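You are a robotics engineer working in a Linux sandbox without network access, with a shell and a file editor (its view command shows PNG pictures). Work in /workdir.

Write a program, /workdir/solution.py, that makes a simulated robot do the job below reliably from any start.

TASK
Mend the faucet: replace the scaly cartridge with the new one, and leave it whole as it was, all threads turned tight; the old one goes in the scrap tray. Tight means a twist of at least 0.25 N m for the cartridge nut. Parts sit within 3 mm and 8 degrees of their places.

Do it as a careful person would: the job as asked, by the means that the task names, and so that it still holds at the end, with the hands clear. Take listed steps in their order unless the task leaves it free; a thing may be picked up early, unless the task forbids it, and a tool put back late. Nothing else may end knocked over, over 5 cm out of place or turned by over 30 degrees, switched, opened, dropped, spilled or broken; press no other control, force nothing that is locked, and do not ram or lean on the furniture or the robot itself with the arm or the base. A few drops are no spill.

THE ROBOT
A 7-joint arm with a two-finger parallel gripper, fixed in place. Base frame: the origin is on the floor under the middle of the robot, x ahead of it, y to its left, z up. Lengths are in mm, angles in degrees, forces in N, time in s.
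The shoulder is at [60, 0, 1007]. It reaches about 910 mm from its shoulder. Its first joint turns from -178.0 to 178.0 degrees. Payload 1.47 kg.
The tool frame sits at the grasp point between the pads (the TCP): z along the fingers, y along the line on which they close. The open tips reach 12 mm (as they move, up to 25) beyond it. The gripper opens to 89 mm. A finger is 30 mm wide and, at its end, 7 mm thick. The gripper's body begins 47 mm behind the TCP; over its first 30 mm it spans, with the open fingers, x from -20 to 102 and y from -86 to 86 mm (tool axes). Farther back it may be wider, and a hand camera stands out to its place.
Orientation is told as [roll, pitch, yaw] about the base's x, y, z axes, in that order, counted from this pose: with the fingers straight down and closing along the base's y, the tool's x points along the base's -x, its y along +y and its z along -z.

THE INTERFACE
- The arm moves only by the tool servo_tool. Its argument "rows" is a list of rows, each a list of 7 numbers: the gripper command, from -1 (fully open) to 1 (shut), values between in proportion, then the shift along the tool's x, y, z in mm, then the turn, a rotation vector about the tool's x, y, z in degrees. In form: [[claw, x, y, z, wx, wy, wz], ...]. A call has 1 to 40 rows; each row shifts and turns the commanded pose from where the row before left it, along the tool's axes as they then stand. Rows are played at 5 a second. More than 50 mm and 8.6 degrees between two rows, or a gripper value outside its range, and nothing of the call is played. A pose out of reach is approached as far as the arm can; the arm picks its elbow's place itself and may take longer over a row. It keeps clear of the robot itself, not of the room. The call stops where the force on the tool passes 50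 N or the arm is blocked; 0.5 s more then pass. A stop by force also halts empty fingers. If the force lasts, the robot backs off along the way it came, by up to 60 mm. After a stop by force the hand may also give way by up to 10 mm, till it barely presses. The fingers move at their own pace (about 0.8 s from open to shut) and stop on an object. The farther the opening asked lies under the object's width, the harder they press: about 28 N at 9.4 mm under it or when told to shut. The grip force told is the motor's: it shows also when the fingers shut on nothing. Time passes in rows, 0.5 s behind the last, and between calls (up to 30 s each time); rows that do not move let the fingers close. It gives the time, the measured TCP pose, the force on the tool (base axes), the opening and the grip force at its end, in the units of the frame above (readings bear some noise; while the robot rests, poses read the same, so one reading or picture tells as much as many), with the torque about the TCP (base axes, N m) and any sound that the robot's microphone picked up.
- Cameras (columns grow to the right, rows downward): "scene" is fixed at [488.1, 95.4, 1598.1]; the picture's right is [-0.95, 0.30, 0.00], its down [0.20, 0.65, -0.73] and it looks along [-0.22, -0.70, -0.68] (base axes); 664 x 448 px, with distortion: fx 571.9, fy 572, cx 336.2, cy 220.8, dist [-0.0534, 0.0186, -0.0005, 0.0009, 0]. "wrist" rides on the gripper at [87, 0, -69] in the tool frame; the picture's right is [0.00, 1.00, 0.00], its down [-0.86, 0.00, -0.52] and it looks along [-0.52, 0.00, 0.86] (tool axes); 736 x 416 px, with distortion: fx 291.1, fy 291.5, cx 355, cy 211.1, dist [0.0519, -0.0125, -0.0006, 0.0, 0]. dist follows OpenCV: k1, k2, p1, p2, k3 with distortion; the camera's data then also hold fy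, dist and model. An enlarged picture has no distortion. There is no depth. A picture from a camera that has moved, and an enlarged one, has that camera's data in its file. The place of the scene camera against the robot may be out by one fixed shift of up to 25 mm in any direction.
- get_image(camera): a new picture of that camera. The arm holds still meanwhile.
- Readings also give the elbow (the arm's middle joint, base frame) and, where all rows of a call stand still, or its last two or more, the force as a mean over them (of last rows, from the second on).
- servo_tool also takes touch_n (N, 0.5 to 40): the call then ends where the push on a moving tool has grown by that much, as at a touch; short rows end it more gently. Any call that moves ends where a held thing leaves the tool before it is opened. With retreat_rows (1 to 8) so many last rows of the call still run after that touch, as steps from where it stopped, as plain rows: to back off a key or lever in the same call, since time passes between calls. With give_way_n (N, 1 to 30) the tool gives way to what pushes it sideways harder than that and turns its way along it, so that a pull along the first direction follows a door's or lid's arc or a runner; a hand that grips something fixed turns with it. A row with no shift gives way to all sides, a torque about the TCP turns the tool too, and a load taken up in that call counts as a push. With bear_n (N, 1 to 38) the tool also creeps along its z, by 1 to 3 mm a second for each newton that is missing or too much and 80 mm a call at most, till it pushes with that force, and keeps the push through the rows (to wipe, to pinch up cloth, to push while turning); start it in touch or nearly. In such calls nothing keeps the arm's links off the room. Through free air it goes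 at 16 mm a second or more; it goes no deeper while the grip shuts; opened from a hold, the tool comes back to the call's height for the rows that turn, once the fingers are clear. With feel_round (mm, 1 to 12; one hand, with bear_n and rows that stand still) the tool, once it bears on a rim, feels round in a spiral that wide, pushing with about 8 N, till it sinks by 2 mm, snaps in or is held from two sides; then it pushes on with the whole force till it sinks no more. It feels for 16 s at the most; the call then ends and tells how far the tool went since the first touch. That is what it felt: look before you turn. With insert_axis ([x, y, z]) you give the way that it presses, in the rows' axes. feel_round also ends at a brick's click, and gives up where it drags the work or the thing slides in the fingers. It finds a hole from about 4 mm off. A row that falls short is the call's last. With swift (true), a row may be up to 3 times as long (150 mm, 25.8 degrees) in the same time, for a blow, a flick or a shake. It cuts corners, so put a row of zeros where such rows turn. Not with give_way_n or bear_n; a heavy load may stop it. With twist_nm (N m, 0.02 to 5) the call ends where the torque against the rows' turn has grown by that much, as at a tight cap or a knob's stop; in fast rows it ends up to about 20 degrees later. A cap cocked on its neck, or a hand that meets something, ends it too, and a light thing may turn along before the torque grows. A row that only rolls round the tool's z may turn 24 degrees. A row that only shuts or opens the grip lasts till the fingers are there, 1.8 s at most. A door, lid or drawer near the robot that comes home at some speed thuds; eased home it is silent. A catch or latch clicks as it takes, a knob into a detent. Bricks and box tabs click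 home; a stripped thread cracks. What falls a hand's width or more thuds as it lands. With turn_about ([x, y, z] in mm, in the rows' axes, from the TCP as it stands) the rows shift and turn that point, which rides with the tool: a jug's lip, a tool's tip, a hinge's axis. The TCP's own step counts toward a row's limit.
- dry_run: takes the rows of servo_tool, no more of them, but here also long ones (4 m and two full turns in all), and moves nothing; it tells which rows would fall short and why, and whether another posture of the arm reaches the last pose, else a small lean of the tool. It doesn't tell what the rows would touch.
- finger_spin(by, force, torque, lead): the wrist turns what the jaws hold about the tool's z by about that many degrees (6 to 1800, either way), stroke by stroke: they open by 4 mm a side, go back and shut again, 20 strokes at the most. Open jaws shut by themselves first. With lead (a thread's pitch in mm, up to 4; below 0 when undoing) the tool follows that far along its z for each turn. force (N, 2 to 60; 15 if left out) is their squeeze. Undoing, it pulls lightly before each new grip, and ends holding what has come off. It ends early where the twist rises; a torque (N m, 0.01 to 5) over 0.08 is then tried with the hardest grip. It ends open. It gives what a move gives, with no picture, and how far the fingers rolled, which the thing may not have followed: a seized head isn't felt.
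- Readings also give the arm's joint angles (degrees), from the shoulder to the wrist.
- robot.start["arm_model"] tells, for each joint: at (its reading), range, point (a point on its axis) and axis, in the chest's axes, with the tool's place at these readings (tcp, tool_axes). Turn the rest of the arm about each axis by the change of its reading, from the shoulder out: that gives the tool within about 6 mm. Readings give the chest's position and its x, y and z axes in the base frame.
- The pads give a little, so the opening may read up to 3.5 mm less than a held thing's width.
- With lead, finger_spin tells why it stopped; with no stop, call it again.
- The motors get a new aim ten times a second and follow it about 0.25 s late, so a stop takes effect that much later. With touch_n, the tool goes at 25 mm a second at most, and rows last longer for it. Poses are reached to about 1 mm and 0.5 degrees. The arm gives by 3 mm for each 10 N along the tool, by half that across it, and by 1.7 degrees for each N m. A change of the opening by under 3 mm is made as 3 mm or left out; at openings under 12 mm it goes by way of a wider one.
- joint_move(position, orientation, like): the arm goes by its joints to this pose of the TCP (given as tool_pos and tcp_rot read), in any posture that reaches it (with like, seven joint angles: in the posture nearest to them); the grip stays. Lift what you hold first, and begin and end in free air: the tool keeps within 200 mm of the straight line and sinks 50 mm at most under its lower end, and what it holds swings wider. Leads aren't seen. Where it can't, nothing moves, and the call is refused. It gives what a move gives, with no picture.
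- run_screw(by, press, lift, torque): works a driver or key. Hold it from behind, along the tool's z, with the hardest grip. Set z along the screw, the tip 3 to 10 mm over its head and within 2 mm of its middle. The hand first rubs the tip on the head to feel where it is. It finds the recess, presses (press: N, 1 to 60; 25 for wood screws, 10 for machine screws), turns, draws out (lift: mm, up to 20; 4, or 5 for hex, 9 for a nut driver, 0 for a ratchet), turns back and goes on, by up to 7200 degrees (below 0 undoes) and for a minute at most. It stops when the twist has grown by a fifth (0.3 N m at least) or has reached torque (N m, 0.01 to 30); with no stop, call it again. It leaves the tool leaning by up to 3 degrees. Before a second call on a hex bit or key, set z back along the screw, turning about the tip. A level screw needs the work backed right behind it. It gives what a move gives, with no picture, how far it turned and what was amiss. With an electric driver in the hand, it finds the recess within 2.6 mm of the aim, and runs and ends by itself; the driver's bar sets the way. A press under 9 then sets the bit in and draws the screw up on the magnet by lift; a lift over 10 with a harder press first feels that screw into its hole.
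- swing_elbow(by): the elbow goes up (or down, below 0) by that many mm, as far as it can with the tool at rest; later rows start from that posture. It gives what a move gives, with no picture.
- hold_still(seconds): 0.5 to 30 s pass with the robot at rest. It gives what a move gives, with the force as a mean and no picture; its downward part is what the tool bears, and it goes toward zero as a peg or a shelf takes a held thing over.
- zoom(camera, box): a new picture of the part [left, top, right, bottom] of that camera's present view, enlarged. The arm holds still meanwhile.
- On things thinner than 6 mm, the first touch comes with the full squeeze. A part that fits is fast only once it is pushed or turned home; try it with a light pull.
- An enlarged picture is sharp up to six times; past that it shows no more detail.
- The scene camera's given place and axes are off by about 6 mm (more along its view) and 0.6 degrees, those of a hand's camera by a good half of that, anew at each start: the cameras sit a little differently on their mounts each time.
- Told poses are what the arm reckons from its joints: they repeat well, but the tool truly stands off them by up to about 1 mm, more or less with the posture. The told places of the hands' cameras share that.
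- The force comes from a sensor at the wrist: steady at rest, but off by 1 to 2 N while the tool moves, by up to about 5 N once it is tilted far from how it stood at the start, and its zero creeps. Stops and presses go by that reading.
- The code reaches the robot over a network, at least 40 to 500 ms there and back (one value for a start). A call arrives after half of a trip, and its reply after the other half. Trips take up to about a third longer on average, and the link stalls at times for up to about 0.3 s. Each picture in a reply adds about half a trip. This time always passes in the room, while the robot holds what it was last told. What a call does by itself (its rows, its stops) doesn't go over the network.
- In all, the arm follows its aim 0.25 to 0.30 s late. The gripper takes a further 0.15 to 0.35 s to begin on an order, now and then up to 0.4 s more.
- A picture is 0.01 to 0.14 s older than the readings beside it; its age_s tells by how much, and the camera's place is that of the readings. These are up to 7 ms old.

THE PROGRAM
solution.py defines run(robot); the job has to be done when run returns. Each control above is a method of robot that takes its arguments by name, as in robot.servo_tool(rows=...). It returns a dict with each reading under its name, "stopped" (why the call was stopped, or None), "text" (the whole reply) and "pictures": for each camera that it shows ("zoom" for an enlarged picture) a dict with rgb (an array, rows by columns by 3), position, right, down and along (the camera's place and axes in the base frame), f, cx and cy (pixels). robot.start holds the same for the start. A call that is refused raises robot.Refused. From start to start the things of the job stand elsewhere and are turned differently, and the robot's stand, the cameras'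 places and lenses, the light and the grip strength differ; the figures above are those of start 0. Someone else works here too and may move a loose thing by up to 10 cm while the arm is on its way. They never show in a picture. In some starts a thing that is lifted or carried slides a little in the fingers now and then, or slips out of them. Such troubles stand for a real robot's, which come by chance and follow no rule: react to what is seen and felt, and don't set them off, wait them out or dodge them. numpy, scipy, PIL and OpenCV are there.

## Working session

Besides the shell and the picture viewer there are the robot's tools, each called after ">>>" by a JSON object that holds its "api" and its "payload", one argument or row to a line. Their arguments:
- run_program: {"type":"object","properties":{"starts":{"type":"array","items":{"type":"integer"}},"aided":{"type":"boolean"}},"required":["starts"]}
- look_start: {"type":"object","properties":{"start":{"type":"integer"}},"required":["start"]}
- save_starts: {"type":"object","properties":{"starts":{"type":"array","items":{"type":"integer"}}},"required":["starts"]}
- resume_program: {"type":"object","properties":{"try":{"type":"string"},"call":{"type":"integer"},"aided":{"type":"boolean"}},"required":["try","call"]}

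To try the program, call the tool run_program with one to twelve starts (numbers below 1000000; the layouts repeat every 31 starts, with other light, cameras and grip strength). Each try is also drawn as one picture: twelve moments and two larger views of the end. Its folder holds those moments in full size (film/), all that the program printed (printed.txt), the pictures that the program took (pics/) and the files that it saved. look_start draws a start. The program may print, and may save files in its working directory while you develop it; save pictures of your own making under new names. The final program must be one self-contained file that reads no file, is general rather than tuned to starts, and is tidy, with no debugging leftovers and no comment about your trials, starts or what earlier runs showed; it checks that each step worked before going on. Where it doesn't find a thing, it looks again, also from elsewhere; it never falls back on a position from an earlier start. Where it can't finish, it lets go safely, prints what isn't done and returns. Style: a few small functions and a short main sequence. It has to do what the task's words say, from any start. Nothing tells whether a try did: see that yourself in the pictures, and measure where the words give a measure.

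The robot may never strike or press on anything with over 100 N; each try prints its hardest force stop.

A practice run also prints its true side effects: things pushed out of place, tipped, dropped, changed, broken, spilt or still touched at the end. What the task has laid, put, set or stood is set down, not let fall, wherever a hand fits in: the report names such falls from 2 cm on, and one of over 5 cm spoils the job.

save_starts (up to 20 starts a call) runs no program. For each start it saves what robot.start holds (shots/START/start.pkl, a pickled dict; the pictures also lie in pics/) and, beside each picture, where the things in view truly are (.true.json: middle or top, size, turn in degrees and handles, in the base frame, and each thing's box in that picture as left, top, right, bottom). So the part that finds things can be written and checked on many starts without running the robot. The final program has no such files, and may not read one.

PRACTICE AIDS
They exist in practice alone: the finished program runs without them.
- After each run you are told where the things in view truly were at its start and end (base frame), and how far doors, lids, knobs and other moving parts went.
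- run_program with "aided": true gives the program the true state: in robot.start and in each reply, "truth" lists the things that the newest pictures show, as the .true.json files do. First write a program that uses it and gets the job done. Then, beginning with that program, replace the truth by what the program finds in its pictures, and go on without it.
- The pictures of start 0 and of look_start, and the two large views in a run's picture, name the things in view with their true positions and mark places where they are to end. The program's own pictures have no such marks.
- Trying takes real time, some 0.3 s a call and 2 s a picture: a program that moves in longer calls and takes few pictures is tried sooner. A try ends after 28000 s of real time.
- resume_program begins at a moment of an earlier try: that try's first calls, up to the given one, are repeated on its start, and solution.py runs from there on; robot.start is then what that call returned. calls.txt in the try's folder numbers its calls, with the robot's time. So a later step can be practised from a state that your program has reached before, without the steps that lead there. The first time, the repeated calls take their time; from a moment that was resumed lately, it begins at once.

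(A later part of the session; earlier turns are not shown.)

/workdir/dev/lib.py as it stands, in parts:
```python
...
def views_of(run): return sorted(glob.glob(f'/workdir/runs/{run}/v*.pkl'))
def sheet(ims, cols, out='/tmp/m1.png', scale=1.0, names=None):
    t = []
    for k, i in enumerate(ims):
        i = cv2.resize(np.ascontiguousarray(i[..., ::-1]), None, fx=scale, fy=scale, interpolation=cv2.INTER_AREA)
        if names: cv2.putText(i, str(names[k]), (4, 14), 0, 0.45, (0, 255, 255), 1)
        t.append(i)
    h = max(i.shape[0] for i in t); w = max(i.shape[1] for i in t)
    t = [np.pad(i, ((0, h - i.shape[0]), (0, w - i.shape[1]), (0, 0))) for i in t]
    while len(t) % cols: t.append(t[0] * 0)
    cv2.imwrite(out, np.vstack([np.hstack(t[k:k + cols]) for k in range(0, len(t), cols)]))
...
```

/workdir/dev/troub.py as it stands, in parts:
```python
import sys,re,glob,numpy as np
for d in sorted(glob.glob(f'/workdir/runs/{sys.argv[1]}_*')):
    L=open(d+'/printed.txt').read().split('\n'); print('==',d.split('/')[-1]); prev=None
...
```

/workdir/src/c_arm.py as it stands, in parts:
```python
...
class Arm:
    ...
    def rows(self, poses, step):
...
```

>>> {"api": "run_program", "payload": {
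  "starts": [100,101,102,103,104,105,106,107,108,109,110,111]
}}

```text
start 100: the program ran to its end; ended at 619 s after 219 calls; force stops 0; side effects: none; picture: runs/036_start100/film.png
truly, at the start (base frame, mm): new cartridge middle [229.0, -400.0, 860.0], turned -121.0 degrees; faucet handle middle [423.0, -405.0, 983.0], turned -135.0 degrees; cover ring middle [400.0, -428.0, 960.0], turned -135.0 degrees; mixer scrap top [256.0, -581.0, 824.0], turned -117.0 degrees
truly, at the end (base frame, mm): faucet handle middle [423.0, -405.0, 983.0], turned -134.0 degrees; cover ring middle [400.0, -428.0, 960.0], turned -133.0 degrees; scaly cartridge middle [256.0, -578.0, 864.0], turned -159.0 degrees; mixer scrap top [256.0, -581.0, 824.0], turned -117.0 degrees; scrap tray middle [256.0, -581.0, 831.0], turned -117.0 degrees; towel tongs middle [436.0, -585.0, 828.0], turned -135.0 degrees; sprung arm of the tongs middle [445.0, -614.0, 828.0], turned to 12.0 degrees (shut 0.0, open 12.0); spare faucet body middle [420.0, -407.0, 886.0], turned -135.0 degrees; hair dryer middle [515.0, -756.0, 853.0], turned -135.0 degrees
truly, parts that move: sprung arm of the tongs turns from 0 (shut) to 12 (open) degrees: 12 at the start, 12 to 12 on the way, 12 at the end; straightener arm turns from -9 (shut) to 0 (open) degrees: -9 at the start, -9 to -9 on the way, -9 at the end; makeup mirror head turns from 0 (shut) to 35 (open) degrees: -0 at the start, -0 to -0 on the way, -0 at the end; hair dryer switch slides from 0 (shut) to 18 (open) mm: 0 at the start, 0 to 0 on the way, 0 at the end
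The faucet is mended and the old cartridge is in the scrap tray.

start 101: the program ran to its end; ended at 558 s after 222 calls; force stops 0; side effects: none; picture: runs/036_start101/film.png
truly, at the start (base frame, mm): new cartridge middle [260.0, -438.0, 860.0], turned -160.0 degrees; faucet handle middle [458.0, -440.0, 983.0], turned -135.0 degrees; cover ring middle [435.0, -463.0, 960.0], turned -135.0 degrees; mixer scrap top [243.0, -606.0, 824.0], turned 137.0 degrees; spare faucet body middle [455.0, -443.0, 886.0], turned -135.0 degrees
truly, at the end (base frame, mm): faucet handle middle [458.0, -441.0, 984.0], turned -135.0 degrees; cover ring middle [435.0, -463.0, 960.0], turned 71.0 degrees; scaly cartridge middle [242.0, -602.0, 864.0], turned -162.0 degrees; mixer scrap top [243.0, -606.0, 824.0], turned 137.0 degrees; scrap tray middle [243.0, -606.0, 831.0], turned 137.0 degrees; towel tongs middle [472.0, -620.0, 828.0], turned -135.0 degrees; sprung arm of the tongs middle [480.0, -649.0, 828.0], turned to 12.0 degrees (shut 0.0, open 12.0); spare faucet body middle [455.0, -443.0, 886.0], turned -135.0 degrees; hair dryer middle [550.0, -791.0, 853.0], turned -135.0 degrees
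truly, parts that move: sprung arm of the tongs turns from 0 (shut) to 12 (open) degrees: 12 at the start, 12 to 12 on the way, 12 at the end; straightener arm turns from -9 (shut) to 0 (open) degrees: -9 at the start, -9 to -9 on the way, -9 at the end; makeup mirror head turns from 0 (shut) to 35 (open) degrees: -0 at the start, -0 to -0 on the way, -0 at the end; hair dryer switch slides from 0 (shut) to 18 (open) mm: 0 at the start, 0 to 0 on the way, 0 at the end
The faucet is mended and the old cartridge is in the scrap tray.

start 102: the program ran to its end; ended at 579 s after 229 calls; force stops 0; side effects: none; picture: runs/036_start102/film.png
truly, at the start (base frame, mm): new cartridge middle [386.0, -417.0, 860.0], turned 103.0 degrees; faucet handle middle [564.0, -405.0, 983.0], turned -135.0 degrees; cover ring middle [541.0, -428.0, 960.0], turned -135.0 degrees; mixer scrap top [391.0, -544.0, 824.0], turned -127.0 degrees
truly, at the end (base frame, mm): faucet handle middle [564.0, -405.0, 983.0], turned -135.0 degrees; cover ring middle [541.0, -428.0, 960.0], turned 165.0 degrees; scaly cartridge middle [398.0, -542.0, 864.0], turned -149.0 degrees; mixer scrap top [391.0, -544.0, 824.0], turned -127.0 degrees; scrap tray middle [391.0, -544.0, 831.0], turned -127.0 degrees; towel tongs middle [578.0, -585.0, 828.0], turned -135.0 degrees; spare faucet body middle [561.0, -407.0, 886.0], turned -135.0 degrees; sprung arm of the tongs middle [586.0, -614.0, 828.0], turned to 12.0 degrees (shut 0.0, open 12.0); hair dryer middle [656.0, -756.0, 853.0], turned -135.0 degrees; lipstick cap middle [721.0, -467.0, 871.0], turned -135.0 degrees; hair dryer switch middle [624.0, -797.0, 872.0], slid to 0.0 (shut 0.0, open 18.0);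 lipstick middle [721.0, -467.0, 853.0], turned -135.0 degrees; right bench drawer middle [575.0, -500.0, 669.0], slid to 0.0 (shut 0.0, open 400.0); straightener arm middle [794.0, -646.0, 872.0], turned to -9.0 degrees (shut -9.0, open 0.0); makeup sponge middle [781.0, -428.0, 834.0]
truly, parts that move: sprung arm of the tongs turns from 0 (shut) to 12 (open) degrees: 12 at the start, 12 to 12 on the way, 12 at the end; straightener arm turns from -9 (shut) to 0 (open) degrees: -9 at the start, -9 to -9 on the way, -9 at the end; makeup mirror head turns from 0 (shut) to 35 (open) degrees: -0 at the start, -0 to -0 on the way, -0 at the end; right bench drawer slides from 0 (shut) to 400 (open) mm: 0 at the start, 0 to 0 on the way, 0 at the end; hair dryer switch slides from 0 (shut) to 18 (open) mm: 0 at the start, 0 to 0 on the way, 0 at the end
The faucet is mended and the old cartridge is in the scrap tray.

start 103: the program ran to its end; ended at 591 s after 236 calls; force stops 0; side effects: none; picture: runs/036_start103/film.png
truly, at the start (base frame, mm): new cartridge middle [528.0, -299.0, 860.0], turned 138.0 degrees; faucet handle middle [599.0, -369.0, 983.0], turned -135.0 degrees; cover ring middle [576.0, -392.0, 960.0], turned -135.0 degrees; mixer scrap top [442.0, -493.0, 824.0], turned -173.0 degrees
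truly, at the end (base frame, mm): faucet handle middle [599.0, -369.0, 983.0], turned -135.0 degrees; cover ring middle [576.0, -393.0, 960.0], turned -119.0 degrees; scaly cartridge middle [439.0, -493.0, 864.0], turned -155.0 degrees; mixer scrap top [442.0, -493.0, 824.0], turned -173.0 degrees; scrap tray middle [442.0, -493.0, 831.0], turned -173.0 degrees; spare faucet body middle [597.0, -372.0, 886.0], turned -135.0 degrees; towel tongs middle [613.0, -549.0, 828.0], turned -135.0 degrees; sprung arm of the tongs middle [622.0, -579.0, 828.0], turned to 12.0 degrees (shut 0.0, open 12.0); hair dryer middle [691.0, -721.0, 853.0], turned -135.0 degrees; lipstick cap middle [757.0, -431.0, 871.0], turned -135.0 degrees; lipstick middle [757.0, -431.0, 853.0], turned -135.0 degrees; hair dryer switch middle [659.0, -761.0, 872.0], slid to 0.0 (shut 0.0, open 18.0); right bench drawer middle [610.0, -465.0, 669.0], slid to 0.0 (shut 0.0, open 400.0); makeup sponge middle [817.0, -392.0, 834.0]; straightener arm middle [830.0, -610.0, 872.0], turned to -9.0 degrees (shut -9.0, open 0.0)
truly, parts that move: sprung arm of the tongs turns from 0 (shut) to 12 (open) degrees: 12 at the start, 12 to 12 on the way, 12 at the end; straightener arm turns from -9 (shut) to 0 (open) degrees: -9 at the start, -9 to -9 on the way, -9 at the end; makeup mirror head turns from 0 (shut) to 35 (open) degrees: -0 at the start, -0 to -0 on the way, -0 at the end; right bench drawer slides from 0 (shut) to 400 (open) mm: 0 at the start, 0 to 0 on the way, 0 at the end; hair dryer switch slides from 0 (shut) to 18 (open) mm: 0 at the start, 0 to 0 on the way, 0 at the end
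The faucet is mended and the old cartridge is in the scrap tray.

start 104: the program ran to its end; ended at 580 s after 218 calls; force stops 0; side effects: none; picture: runs/036_start104/film.png
truly, at the start (base frame, mm): new cartridge middle [432.0, -376.0, 860.0], turned 132.0 degrees; faucet handle middle [529.0, -440.0, 983.0], turned -135.0 degrees; cover ring middle [506.0, -463.0, 960.0], turned -135.0 degrees; mixer scrap top [355.0, -566.0, 824.0], turned -165.0 degrees; spare faucet body middle [526.0, -443.0, 886.0], turned -135.0 degrees; scrap tray middle [355.0, -566.0, 831.0], turned -165.0 degrees
truly, at the end (base frame, mm): faucet handle middle [528.0, -440.0, 983.0], turned -135.0 degrees; cover ring middle [506.0, -463.0, 960.0], turned 166.0 degrees; scaly cartridge middle [355.0, -562.0, 864.0], turned -153.0 degrees; mixer scrap top [355.0, -566.0, 824.0], turned -165.0 degrees; scrap tray middle [355.0, -566.0, 831.0], turned -165.0 degrees; spare faucet body middle [526.0, -443.0, 886.0], turned -135.0 degrees; towel tongs middle [542.0, -620.0, 828.0], turned -135.0 degrees; sprung arm of the tongs middle [551.0, -649.0, 828.0], turned to 12.0 degrees (shut 0.0, open 12.0); hair dryer middle [621.0, -791.0, 853.0], turned -135.0 degrees; lipstick cap middle [686.0, -502.0, 871.0], turned -135.0 degrees; lipstick middle [686.0, -502.0, 853.0], turned -135.0 degrees; hair dryer switch middle [588.0, -832.0, 872.0], slid to 0.0 (shut 0.0, open 18.0); right bench drawer middle [539.0, -536.0, 669.0], slid to 0.0 (shut 0.0, open 400.0); makeup sponge middle [746.0, -463.0, 834.0]; straightener arm middle [759.0, -681.0, 872.0], turned to -9.0 degrees (shut -9.0, open 0.0)
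truly, parts that move: sprung arm of the tongs turns from 0 (shut) to 12 (open) degrees: 12 at the start, 12 to 12 on the way, 12 at the end; straightener arm turns from -9 (shut) to 0 (open) degrees: -9 at the start, -9 to -9 on the way, -9 at the end; right bench drawer slides from 0 (shut) to 400 (open) mm: 0 at the start, 0 to 0 on the way, 0 at the end; hair dryer switch slides from 0 (shut) to 18 (open) mm: 0 at the start, 0 to 0 on the way, 0 at the end
The faucet is mended and the old cartridge is in the scrap tray.

start 105: the program ran to its end; ended at 570 s after 221 calls; force stops 0; side effects: none; picture: runs/036_start105/film.png
truly, at the start (base frame, mm): new cartridge middle [393.0, -424.0, 860.0], turned 108.0 degrees; faucet handle middle [564.0, -405.0, 983.0], turned -135.0 degrees; cover ring middle [541.0, -428.0, 960.0], turned -135.0 degrees; mixer scrap top [468.0, -575.0, 824.0], turned 27.0 degrees
truly, at the end (base frame, mm): faucet handle middle [564.0, -405.0, 983.0], turned -135.0 degrees; cover ring middle [541.0, -428.0, 960.0], turned -144.0 degrees; scaly cartridge middle [471.0, -576.0, 864.0], turned -159.0 degrees; mixer scrap top [468.0, -575.0, 824.0], turned 27.0 degrees; scrap tray middle [468.0, -575.0, 831.0], turned 27.0 degrees; towel tongs middle [578.0, -585.0, 828.0], turned -135.0 degrees; sprung arm of the tongs middle [586.0, -614.0, 828.0], turned to 12.0 degrees (shut 0.0, open 12.0); spare faucet body middle [561.0, -407.0, 886.0], turned -135.0 degrees; hair dryer middle [656.0, -756.0, 853.0], turned -135.0 degrees; hair dryer switch middle [624.0, -797.0, 872.0], slid to 0.0 (shut 0.0, open 18.0); lipstick cap middle [721.0, -467.0, 871.0], turned -135.0 degrees; lipstick middle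 [721.0, -467.0, 853.0], turned -135.0 degrees; straightener arm middle [794.0, -646.0, 872.0], turned to -9.0 degrees (shut -9.0, open 0.0); right bench drawer middle [575.0, -500.0, 669.0], slid to 0.0 (shut 0.0, open 400.0); makeup sponge middle [781.0, -428.0, 834.0]; hair straightener middle [808.0, -659.0, 837.0], turned -135.0 degrees
truly, parts that move: sprung arm of the tongs turns from 0 (shut) to 12 (open) degrees: 12 at the start, 12 to 12 on the way, 12 at the end; straightener arm turns from -9 (shut) to 0 (open) degrees: -9 at the start, -9 to -9 on the way, -9 at the end; right bench drawer slides from 0 (shut) to 400 (open) mm: 0 at the start, 0 to 0 on the way, 0 at the end; hair dryer switch slides from 0 (shut) to 18 (open) mm: 0 at the start, 0 to 0 on the way, 0 at the end
The faucet is mended and the old cartridge is in the scrap tray.

start 106: the program ran to its end; ended at 598 s after 223 calls; force stops 0; side effects: none; picture: runs/036_start106/film.png
truly, at the start (base frame, mm): new cartridge middle [238.0, -427.0, 860.0], turned 94.0 degrees; faucet handle middle [387.0, -440.0, 983.0], turned -135.0 degrees; cover ring middle [364.0, -463.0, 960.0], turned -135.0 degrees; mixer scrap top [175.0, -551.0, 824.0], turned -110.0 degrees; spare faucet body middle [385.0, -443.0, 886.0], turned -135.0 degrees; lipstick cap middle [545.0, -502.0, 871.0], turned -135.0 degrees
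truly, at the end (base frame, mm): faucet handle middle [387.0, -440.0, 983.0], turned -135.0 degrees; cover ring middle [364.0, -463.0, 960.0], turned -168.0 degrees; scaly cartridge middle [173.0, -550.0, 864.0], turned -167.0 degrees; mixer scrap top [175.0, -551.0, 824.0], turned -110.0 degrees; scrap tray middle [175.0, -551.0, 831.0], turned -110.0 degrees; spare faucet body middle [385.0, -443.0, 886.0], turned -135.0 degrees; towel tongs middle [401.0, -620.0, 828.0], turned -135.0 degrees; sprung arm of the tongs middle [410.0, -649.0, 828.0], turned to 12.0 degrees (shut 0.0, open 12.0); hair dryer middle [479.0, -791.0, 853.0], turned -135.0 degrees; lipstick cap middle [545.0, -502.0, 871.0], turned -135.0 degrees; lipstick middle [545.0, -502.0, 853.0], turned -135.0 degrees; right bench drawer middle [398.0, -536.0, 669.0], slid to 0.0 (shut 0.0, open 400.0); hair dryer switch middle [447.0, -832.0, 872.0], slid to 0.0 (shut 0.0, open 18.0)
truly, parts that move: sprung arm of the tongs turns from 0 (shut) to 12 (open) degrees: 12 at the start, 12 to 12 on the way, 12 at the end; straightener arm turns from -9 (shut) to 0 (open) degrees: -9 at the start, -9 to -9 on the way, -9 at the end; right bench drawer slides from 0 (shut) to 400 (open) mm: 0 at the start, 0 to 0 on the way, 0 at the end; hair dryer switch slides from 0 (shut) to 18 (open) mm: 0 at the start, 0 to 0 on the way, 0 at the end
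The faucet is mended and the old cartridge is in the scrap tray.

start 107: the program ran to its end; ended at 629 s after 220 calls; force stops 0; side effects: none; picture: runs/036_start107/film.png
truly, at the start (base frame, mm): new cartridge middle [381.0, -335.0, 860.0], turned -62.0 degrees; faucet handle middle [529.0, -299.0, 983.0], turned -135.0 degrees; cover ring middle [506.0, -322.0, 960.0], turned -135.0 degrees; mixer scrap top [363.0, -470.0, 824.0], turned -66.0 degrees; scrap tray middle [363.0, -470.0, 831.0], turned -66.0 degrees; spare faucet body middle [526.0, -301.0, 886.0], turned -135.0 degrees
truly, at the end (base frame, mm): faucet handle middle [528.0, -298.0, 983.0], turned -134.0 degrees; cover ring middle [506.0, -321.0, 960.0], turned -123.0 degrees; scaly cartridge middle [365.0, -468.0, 864.0], turned -145.0 degrees; mixer scrap top [363.0, -470.0, 824.0], turned -66.0 degrees; scrap tray middle [363.0, -470.0, 831.0], turned -66.0 degrees; towel tongs middle [542.0, -479.0, 828.0], turned -135.0 degrees; sprung arm of the tongs middle [551.0, -508.0, 828.0], turned to 12.0 degrees (shut 0.0, open 12.0); spare faucet body middle [526.0, -301.0, 886.0], turned -135.0 degrees; hair dryer middle [621.0, -650.0, 853.0], turned -135.0 degrees; hair dryer switch middle [588.0, -691.0, 872.0], slid to 0.0 (shut 0.0, open 18.0); lipstick cap middle [686.0, -360.0, 871.0], turned -135.0 degrees; lipstick middle [686.0, -360.0, 853.0], turned -135.0 degrees; right bench drawer middle [539.0, -394.0, 669.0], slid to 0.0 (shut 0.0, open 400.0); straightener arm middle [759.0, -540.0, 872.0], turned to -9.0 degrees (shut -9.0, open 0.0); makeup sponge middle [746.0, -322.0, 834.0]
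truly, parts that move: sprung arm of the tongs turns from 0 (shut) to 12 (open) degrees: 12 at the start, 12 to 12 on the way, 12 at the end; straightener arm turns from -9 (shut) to 0 (open) degrees: -9 at the start, -9 to -9 on the way, -9 at the end; makeup mirror head turns from 0 (shut) to 35 (open) degrees: -0 at the start, -0 to -0 on the way, -0 at the end; right bench drawer slides from 0 (shut) to 400 (open) mm: 0 at the start, 0 to 0 on the way, 0 at the end; hair dryer switch slides from 0 (shut) to 18 (open) mm: 0 at the start, 0 to 0 on the way, 0 at the end; mirror light key slides from 0 (shut) to 3 (open) mm: -0 at the start, -0 to -0 on the way, -0 at the end
The faucet is mended and the old cartridge is in the scrap tray.

start 108: the program ran to its end; ended at 666 s after 229 calls; force stops 0; side effects: none; picture: runs/036_start108/film.png
truly, at the start (base frame, mm): new cartridge middle [432.0, -477.0, 860.0], turned -171.0 degrees; faucet handle middle [564.0, -405.0, 983.0], turned -135.0 degrees; cover ring middle [541.0, -428.0, 960.0], turned -135.0 degrees; mixer scrap top [332.0, -517.0, 824.0], turned 48.0 degrees; spare faucet body middle [561.0, -407.0, 886.0], turned -135.0 degrees; scrap tray middle [332.0, -517.0, 831.0], turned 48.0 degrees
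truly, at the end (base frame, mm): faucet handle middle [564.0, -404.0, 983.0], turned -135.0 degrees; cover ring middle [541.0, -428.0, 960.0], turned 170.0 degrees; scaly cartridge middle [334.0, -513.0, 864.0], turned -151.0 degrees; mixer scrap top [332.0, -517.0, 824.0], turned 48.0 degrees; scrap tray middle [332.0, -517.0, 831.0], turned 48.0 degrees; spare faucet body middle [561.0, -407.0, 886.0], turned -135.0 degrees; towel tongs middle [578.0, -585.0, 828.0], turned -135.0 degrees; sprung arm of the tongs middle [586.0, -614.0, 828.0], turned to 12.0 degrees (shut 0.0, open 12.0); hair dryer middle [656.0, -756.0, 853.0], turned -135.0 degrees; lipstick cap middle [721.0, -467.0, 871.0], turned -135.0 degrees; right bench drawer middle [575.0, -500.0, 669.0], slid to 0.0 (shut 0.0, open 400.0); lipstick middle [721.0, -467.0, 853.0], turned -135.0 degrees; hair dryer switch middle [624.0, -797.0, 872.0], slid to 0.0 (shut 0.0, open 18.0)
truly, parts that move: sprung arm of the tongs turns from 0 (shut) to 12 (open) degrees: 12 at the start, 12 to 12 on the way, 12 at the end; straightener arm turns from -9 (shut) to 0 (open) degrees: -9 at the start, -9 to -9 on the way, -9 at the end; right bench drawer slides from 0 (shut) to 400 (open) mm: 0 at the start, 0 to 0 on the way, 0 at the end; hair dryer switch slides from 0 (shut) to 18 (open) mm: 0 at the start, 0 to 0 on the way, 0 at the end
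The faucet is mended and the old cartridge is in the scrap tray.

start 109: the program ran to its end; ended at 568 s after 227 calls; force stops 0; side effects: none; picture: runs/036_start109/film.png
truly, at the start (base frame, mm): new cartridge middle [389.0, -489.0, 860.0], turned 119.0 degrees; faucet handle middle [529.0, -440.0, 983.0], turned -135.0 degrees; cover ring middle [506.0, -463.0, 960.0], turned -135.0 degrees; mixer scrap top [367.0, -667.0, 824.0], turned -122.0 degrees; spare faucet body middle [526.0, -443.0, 886.0], turned -135.0 degrees
truly, at the end (base frame, mm): faucet handle middle [528.0, -440.0, 983.0], turned -135.0 degrees; cover ring middle [506.0, -463.0, 960.0], turned 168.0 degrees; scaly cartridge middle [370.0, -666.0, 864.0], turned -146.0 degrees; mixer scrap top [367.0, -667.0, 824.0], turned -122.0 degrees; scrap tray middle [367.0, -667.0, 831.0], turned -122.0 degrees; sprung arm of the tongs middle [551.0, -649.0, 828.0], turned to 12.0 degrees (shut 0.0, open 12.0); towel tongs middle [542.0, -620.0, 828.0], turned -135.0 degrees; hair dryer middle [621.0, -791.0, 853.0], turned -135.0 degrees; hair dryer switch middle [588.0, -832.0, 872.0], slid to 0.0 (shut 0.0, open 18.0); spare faucet body middle [526.0, -443.0, 886.0], turned -135.0 degrees
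truly, parts that move: sprung arm of the tongs turns from 0 (shut) to 12 (open) degrees: 12 at the start, 12 to 12 on the way, 12 at the end; straightener arm turns from -9 (shut) to 0 (open) degrees: -9 at the start, -9 to -9 on the way, -9 at the end; makeup mirror head turns from 0 (shut) to 35 (open) degrees: -0 at the start, -0 to -0 on the way, -0 at the end; hair dryer switch slides from 0 (shut) to 18 (open) mm: 0 at the start, 0 to 0 on the way, 0 at the end
The faucet is mended and the old cartridge is in the scrap tray.

start 110: the program ran to its end; ended at 552 s after 220 calls; force stops 0; side effects: none; picture: runs/036_start110/film.png
truly, at the start (base frame, mm): new cartridge middle [364.0, -413.0, 860.0], turned 146.0 degrees; faucet handle middle [493.0, -334.0, 983.0], turned -135.0 degrees; cover ring middle [470.0, -357.0, 960.0], turned -135.0 degrees; mixer scrap top [319.0, -524.0, 824.0], turned -127.0 degrees; spare faucet body middle [491.0, -337.0, 886.0], turned -135.0 degrees
truly, at the end (base frame, mm): faucet handle middle [493.0, -334.0, 983.0], turned -134.0 degrees; cover ring middle [470.0, -357.0, 960.0], turned -141.0 degrees; scaly cartridge middle [320.0, -523.0, 864.0], turned -168.0 degrees; mixer scrap top [319.0, -524.0, 824.0], turned -127.0 degrees; scrap tray middle [319.0, -524.0, 831.0], turned -127.0 degrees; towel tongs middle [507.0, -514.0, 828.0], turned -135.0 degrees; sprung arm of the tongs middle [516.0, -543.0, 828.0], turned to 12.0 degrees (shut 0.0, open 12.0); spare faucet body middle [490.0, -336.0, 886.0], turned -134.0 degrees; hair dryer middle [585.0, -685.0, 853.0], turned -135.0 degrees; hair dryer switch middle [553.0, -726.0, 872.0], slid to 0.0 (shut 0.0, open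 18.0); lipstick cap middle [651.0, -396.0, 871.0], turned -135.0 degrees; lipstick middle [651.0, -396.0, 853.0], turned -135.0 degrees; right bench drawer middle [504.0, -430.0, 669.0], slid to 0.0 (shut 0.0, open 400.0); straightener arm middle [724.0, -575.0, 872.0], turned to -9.0 degrees (shut -9.0, open 0.0)
truly, parts that move: sprung arm of the tongs turns from 0 (shut) to 12 (open) degrees: 12 at the start, 12 to 12 on the way, 12 at the end; straightener arm turns from -9 (shut) to 0 (open) degrees: -9 at the start, -9 to -9 on the way, -9 at the end; right bench drawer slides from 0 (shut) to 400 (open) mm: 0 at the start, 0 to 0 on the way, 0 at the end; hair dryer switch slides from 0 (shut) to 18 (open) mm: 0 at the start, 0 to 0 on the way, 0 at the end
The faucet is mended and the old cartridge is in the scrap tray.

start 111: the program ran to its end; ended at 620 s after 238 calls; force stops 0; side effects: none; picture: runs/036_start111/film.png
truly, at the start (base frame, mm): new cartridge middle [309.0, -477.0, 860.0], turned 35.0 degrees; faucet handle middle [458.0, -511.0, 983.0], turned -135.0 degrees; cover ring middle [435.0, -534.0, 960.0], turned -135.0 degrees; mixer scrap top [314.0, -636.0, 824.0], turned 66.0 degrees; spare faucet body middle [455.0, -513.0, 886.0], turned -135.0 degrees
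truly, at the end (base frame, mm): faucet handle middle [458.0, -511.0, 983.0], turned -135.0 degrees; cover ring middle [435.0, -533.0, 960.0], turned -128.0 degrees; scaly cartridge middle [315.0, -633.0, 864.0], turned -143.0 degrees; mixer scrap top [314.0, -636.0, 824.0], turned 66.0 degrees; scrap tray middle [314.0, -636.0, 831.0], turned 66.0 degrees; spare faucet body middle [455.0, -513.0, 886.0], turned -135.0 degrees; towel tongs middle [472.0, -691.0, 828.0], turned -135.0 degrees
truly, parts that move: sprung arm of the tongs turns from 0 (shut) to 12 (open) degrees: 12 at the start, 12 to 12 on the way, 12 at the end; straightener arm turns from -9 (shut) to 0 (open) degrees: -9 at the start, -9 to -9 on the way, -9 at the end; makeup mirror head turns from 0 (shut) to 35 (open) degrees: -0 at the start, -0 to -0 on the way, -0 at the end; hair dryer switch slides from 0 (shut) to 18 (open) mm: 0 at the start, 0 to 0 on the way, 0 at the end; wax warmer dial turns from 0 (shut) to 180 (open) degrees: 0 at the start, 0 to 0 on the way, 0 at the end
The faucet is mended and the old cartridge is in the scrap tray.
```

```bash
cd /workdir; ls runs/036_start103 | head; grep -c . runs/036_start103/calls.txt; grep -v "servo_tool$\|zoom$\|get_image$" runs/036_start103/calls.txt | cut -c1-220 | head -30; for r in runs/036*; do echo -n "$(basename $r): spins $(grep -c finger_spin $r/calls.txt) waits $(grep -c hold_still $r/calls.txt); "; done; ls runs/036_start103/film runs/036_start103/pics | head -24
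```

```text
calls.txt
film
film.png
pics
printed.txt
solution.py
236
1 3.6 s joint_move
87 210.0 s finger_spin
88 243.0 s finger_spin
91 247.9 s hold_still
180 469.5 s finger_spin
181 497.3 s finger_spin
036_start100: spins 4 waits 0; 036_start101: spins 4 waits 0; 036_start102: spins 4 waits 0; 036_start103: spins 4 waits 1; 036_start104: spins 4 waits 0; 036_start105: spins 4 waits 0; 036_start106: spins 4 waits 0; 036_start107: spins 4 waits 0; 036_start108: spins 4 waits 0; 036_start109: spins 4 waits 0; 036_start110: spins 4 waits 0; 036_start111: spins 4 waits 1; runs/036_start103/film:
00_0s.png
01_22s.png
02_44s.png
03_66s.png
04_84s.png
05_109s.png
06_130s.png
07_259s.png
08_303s.png
09_375s.png
10_497s.png
11_591s.png

runs/036_start103/pics:
000_scene.json
000_scene.png
000_wrist.json
000_wrist.png
004_wrist.json
004_wrist.png
005_zoom.json
005_zoom.png
007_wrist.json
```

View /workdir/runs/036_start111/film.png

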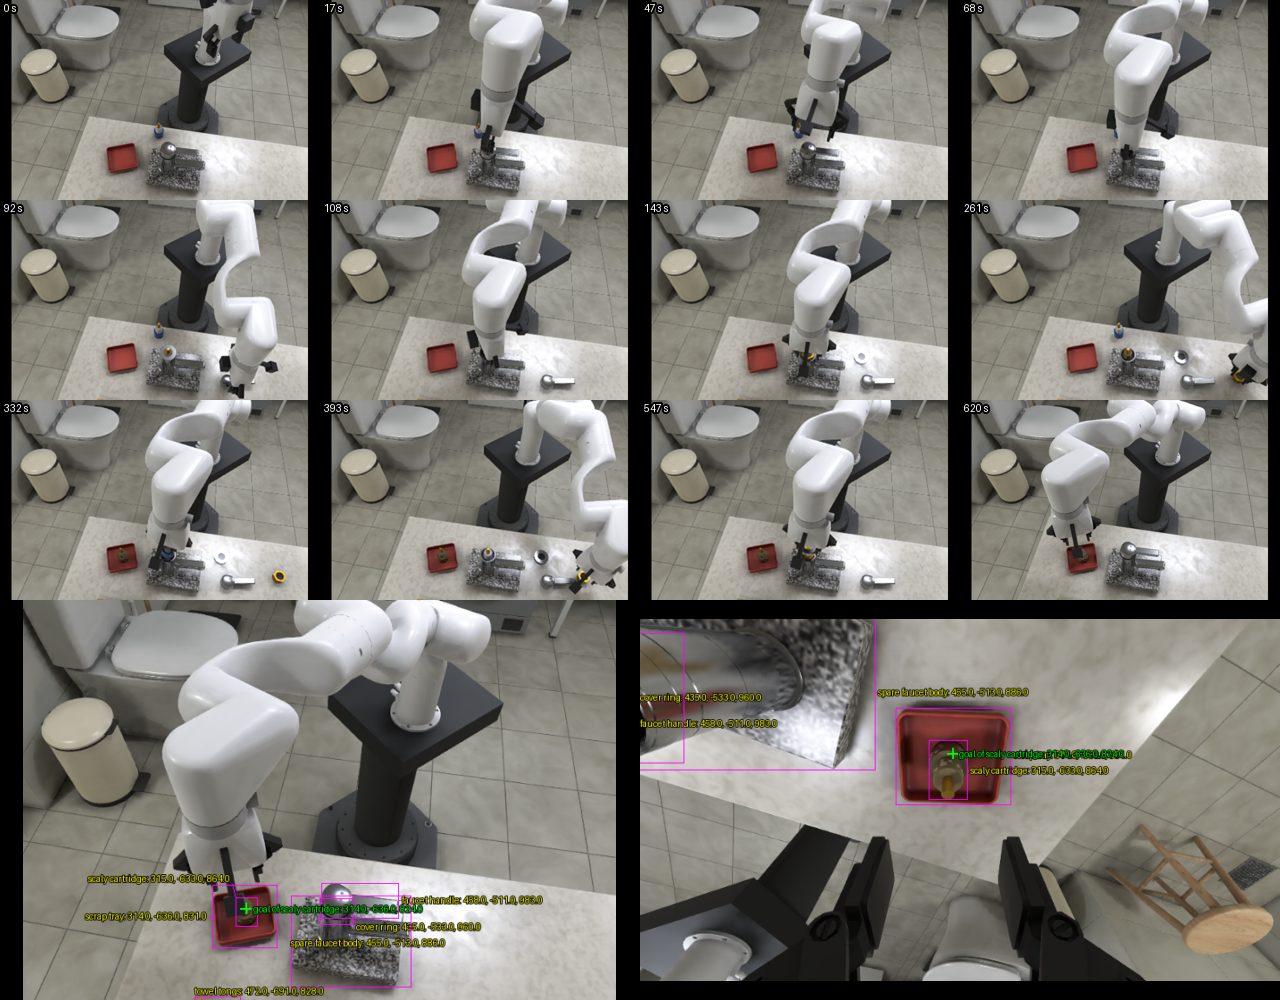

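```bash
cd /workdir; grep -h "spin ->" runs/031_start6[01]/log.txt | cut -c1-230; grep -B3 -A1 hold_still runs/036_start111/calls.txt; python - <<'E'
import glob,cv2,numpy as np,os
tiles=[]
for r in sorted(glob.glob('runs/036_*')):
    calls=[l.split() for l in open(r+'/calls.txt')]
    last=max(int(c[0]) for c in calls if c[-1]=='finger_spin')
    n=min(int(c[0]) for c in calls if c[-1]=='zoom' and int(c[0])>last)
    im=cv2.imread(f'{r}/pics/{n:03d}_zoom.png'); h,w=im.shape[:2]
    im=cv2.resize(im[:,w//2-h//2:w//2+h//2],(250,250)); cv2.putText(im,r[-3:],(4,18),0,0.6,(0,255,255),2); tiles.append(im)
cv2.imwrite('/tmp/m1.png',np.vstack([np.hstack(tiles[i:i+4]) for i in (0,4,8)]))
tiles=[]
for r in ('runs/036_start103','runs/036_start111'):
    calls=[l.split() for l in open(r+'/calls.txt')]
    k=[int(c[0]) for c in calls if c[-1]=='hold_still'][0]
    ns=[int(c[0]) for c in calls if c[-1] in('zoom','get_image')]
    row=[]
    for n in [max(x for x in ns if x<k)]+[x for x in ns if x>k][:2]:
        im=cv2.resize(cv2.imread(glob.glob(f'{r}/pics/{n:03d}_*.png')[0]),(400,226)); cv2.putText(im,f'{r[-3:]} call {n}',(4,18),0,0.6,(0,255,255),2); row.append(im)
    tiles.append(np.hstack(row))
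cv2.imwrite('/tmp/m2.png',np.vstack(tiles))
E
```

```text
[88 t257]   spin -> it has come off its thread and is still held [469.5, -357.1, 987.7] 
[165 t499]   spin -> the twist at the wrist rose to the torque asked for [469.5, -357.6, 979.4] 
[90 t232]   spin -> it has come off its thread and is still held [470.5, -499.0, 988.2] 
[166 t459]   spin -> the twist at the wrist rose to the torque asked for [470.1, -499.0, 977.4] 
145 364.3 s servo_tool
146 364.5 s zoom
147 367.0 s servo_tool
148 369.2 s hold_still
149 370.8 s servo_tool[ WARN:0@0.012] global loadsave.cpp:275 findDecoder imread_('runs/036_start100/pics/170_zoom.png'): can't open/read file: check file path/integrity
Traceback (most recent call last):
  File "<stdin>", line 7, in <module>
AttributeError: 'NoneType' object has no attribute 'shape'
```

View /tmp/m1.png

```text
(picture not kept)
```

View /tmp/m2.png

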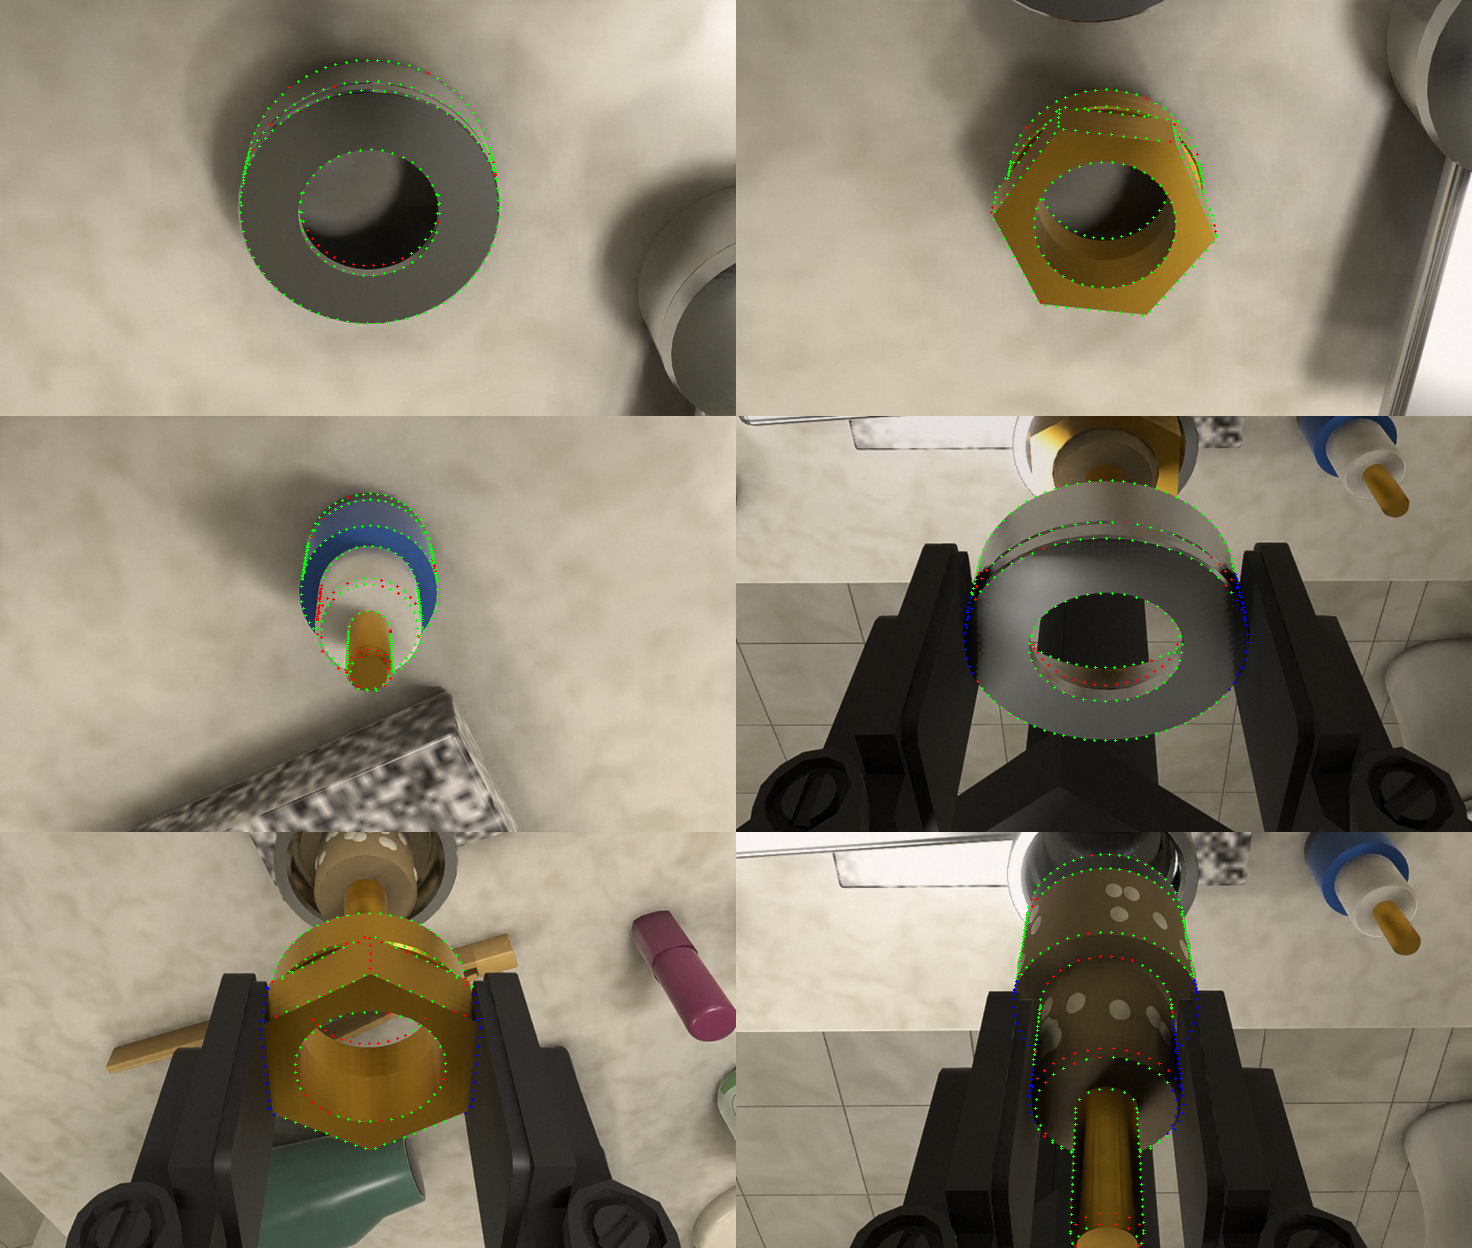

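```bash
cd /workdir; rm -f /tmp/m1.png /tmp/m2.png; ls runs/036_start100/pics/*.png | xargs -n1 basename | tr '\n' ' '; echo; grep "zoom\|get_image\|finger_spin" runs/036_start100/calls.txt | awk '{printf "%s%s ", $1, substr($NF,1,1)}'
```

```text
000_scene.png 000_wrist.png 004_wrist.png 005_zoom.png 008_wrist.png 009_zoom.png 011_wrist.png 012_zoom.png 015_wrist.png 016_zoom.png 019_wrist.png 020_zoom.png 022_wrist.png 023_zoom.png 026_wrist.png 027_zoom.png 029_wrist.png 030_zoom.png 033_wrist.png 034_zoom.png 036_wrist.png 037_zoom.png 041_wrist.png 043_zoom.png 044_zoom.png 046_zoom.png 050_zoom.png 054_wrist.png 055_zoom.png 063_zoom.png 066_zoom.png 075_zoom.png 079_wrist.png 080_zoom.png 088_zoom.png 091_zoom.png 099_zoom.png 103_wrist.png 104_zoom.png 116_zoom.png 118_zoom.png 126_zoom.png 129_wrist.png 130_zoom.png 137_zoom.png 139_wrist.png 146_zoom.png 149_zoom.png 156_zoom.png 158_wrist.png 159_zoom.png 167_wrist.png 168_zoom.png 172_zoom.png 178_zoom.png 180_wrist.png 181_zoom.png 189_wrist.png 190_zoom.png 203_wrist.png 204_zoom.png 207_zoom.png 214_zoom.png 216_wrist.png 217_zoom.png 224_wrist.png 225_zoom.png 234_zoom.png 240_zoom.png 243_wrist.png 244_zoom.png 251_wrist.png 252_zoom.png 255_zoom.png 
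3g 4z 6g 7z 9g 10z 12g 13z 15g 16z 18g 19z 21g 22z 24g 25z 27g 28z 30g 31z 34g 35z 36z 37z 40z 43g 44z 50z 52z 59z 62g 63z 69z 71z 78z 81g 82z 87f 88f 91z 93z 100z 103g 104z 110z 112g 118z 121z 127z 129g 130z 137g 138z 141z 147z 149g 150z 157g 158z 163f 164f 169g 170z 173z 179z 181g 182z 189g 190z 198z 204z 206g 207z 214g 215z 218z 
```

```bash
cd /workdir; cat > dev/final_check.py <<'E'
import glob,cv2,numpy as np,sys
def table(r):
    calls=[l.split() for l in open(r+'/calls.txt')]
    shots=[int(c[0]) for c in calls if c[-1] in('zoom','get_image')]
    files=sorted(glob.glob(r+'/pics/*.png'))[2:]
    assert len(shots)==len(files),(r,len(shots),len(files))
    return calls,dict(zip(shots,files))
tiles=[];rows=[]
for r in sorted(glob.glob(f'runs/{sys.argv[1]}_*')):
    calls,pic=table(r)
    last=max(int(c[0]) for c in calls if c[-1]=='finger_spin')
    n=min(int(c[0]) for c in calls if c[-1]=='zoom' and int(c[0])>last)
    im=cv2.imread(pic[n]); h,w=im.shape[:2]
    im=cv2.resize(im[:,w//2-h//2:w//2+h//2],(200,200)); cv2.putText(im,r[-3:],(4,18),0,0.6,(0,255,255),2); tiles.append(im)
    for k in [int(c[0]) for c in calls if c[-1]=='hold_still']:
        row=[]
        for n in [max(x for x in pic if x<k)]+[x for x in pic if x>k][:3]:
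            im=cv2.resize(cv2.imread(pic[n]),(300,170)); cv2.putText(im,f'{r[-3:]} call {n} (slip {k})',(4,18),0,0.5,(0,255,255),2); row.append(im)
        rows.append(np.hstack(row))
cv2.imwrite('/tmp/m1.png',np.vstack([np.hstack(tiles[i:i+6]) for i in (0,6)]+rows))
E
python dev/final_check.py 036
```

```text
(no output)
```

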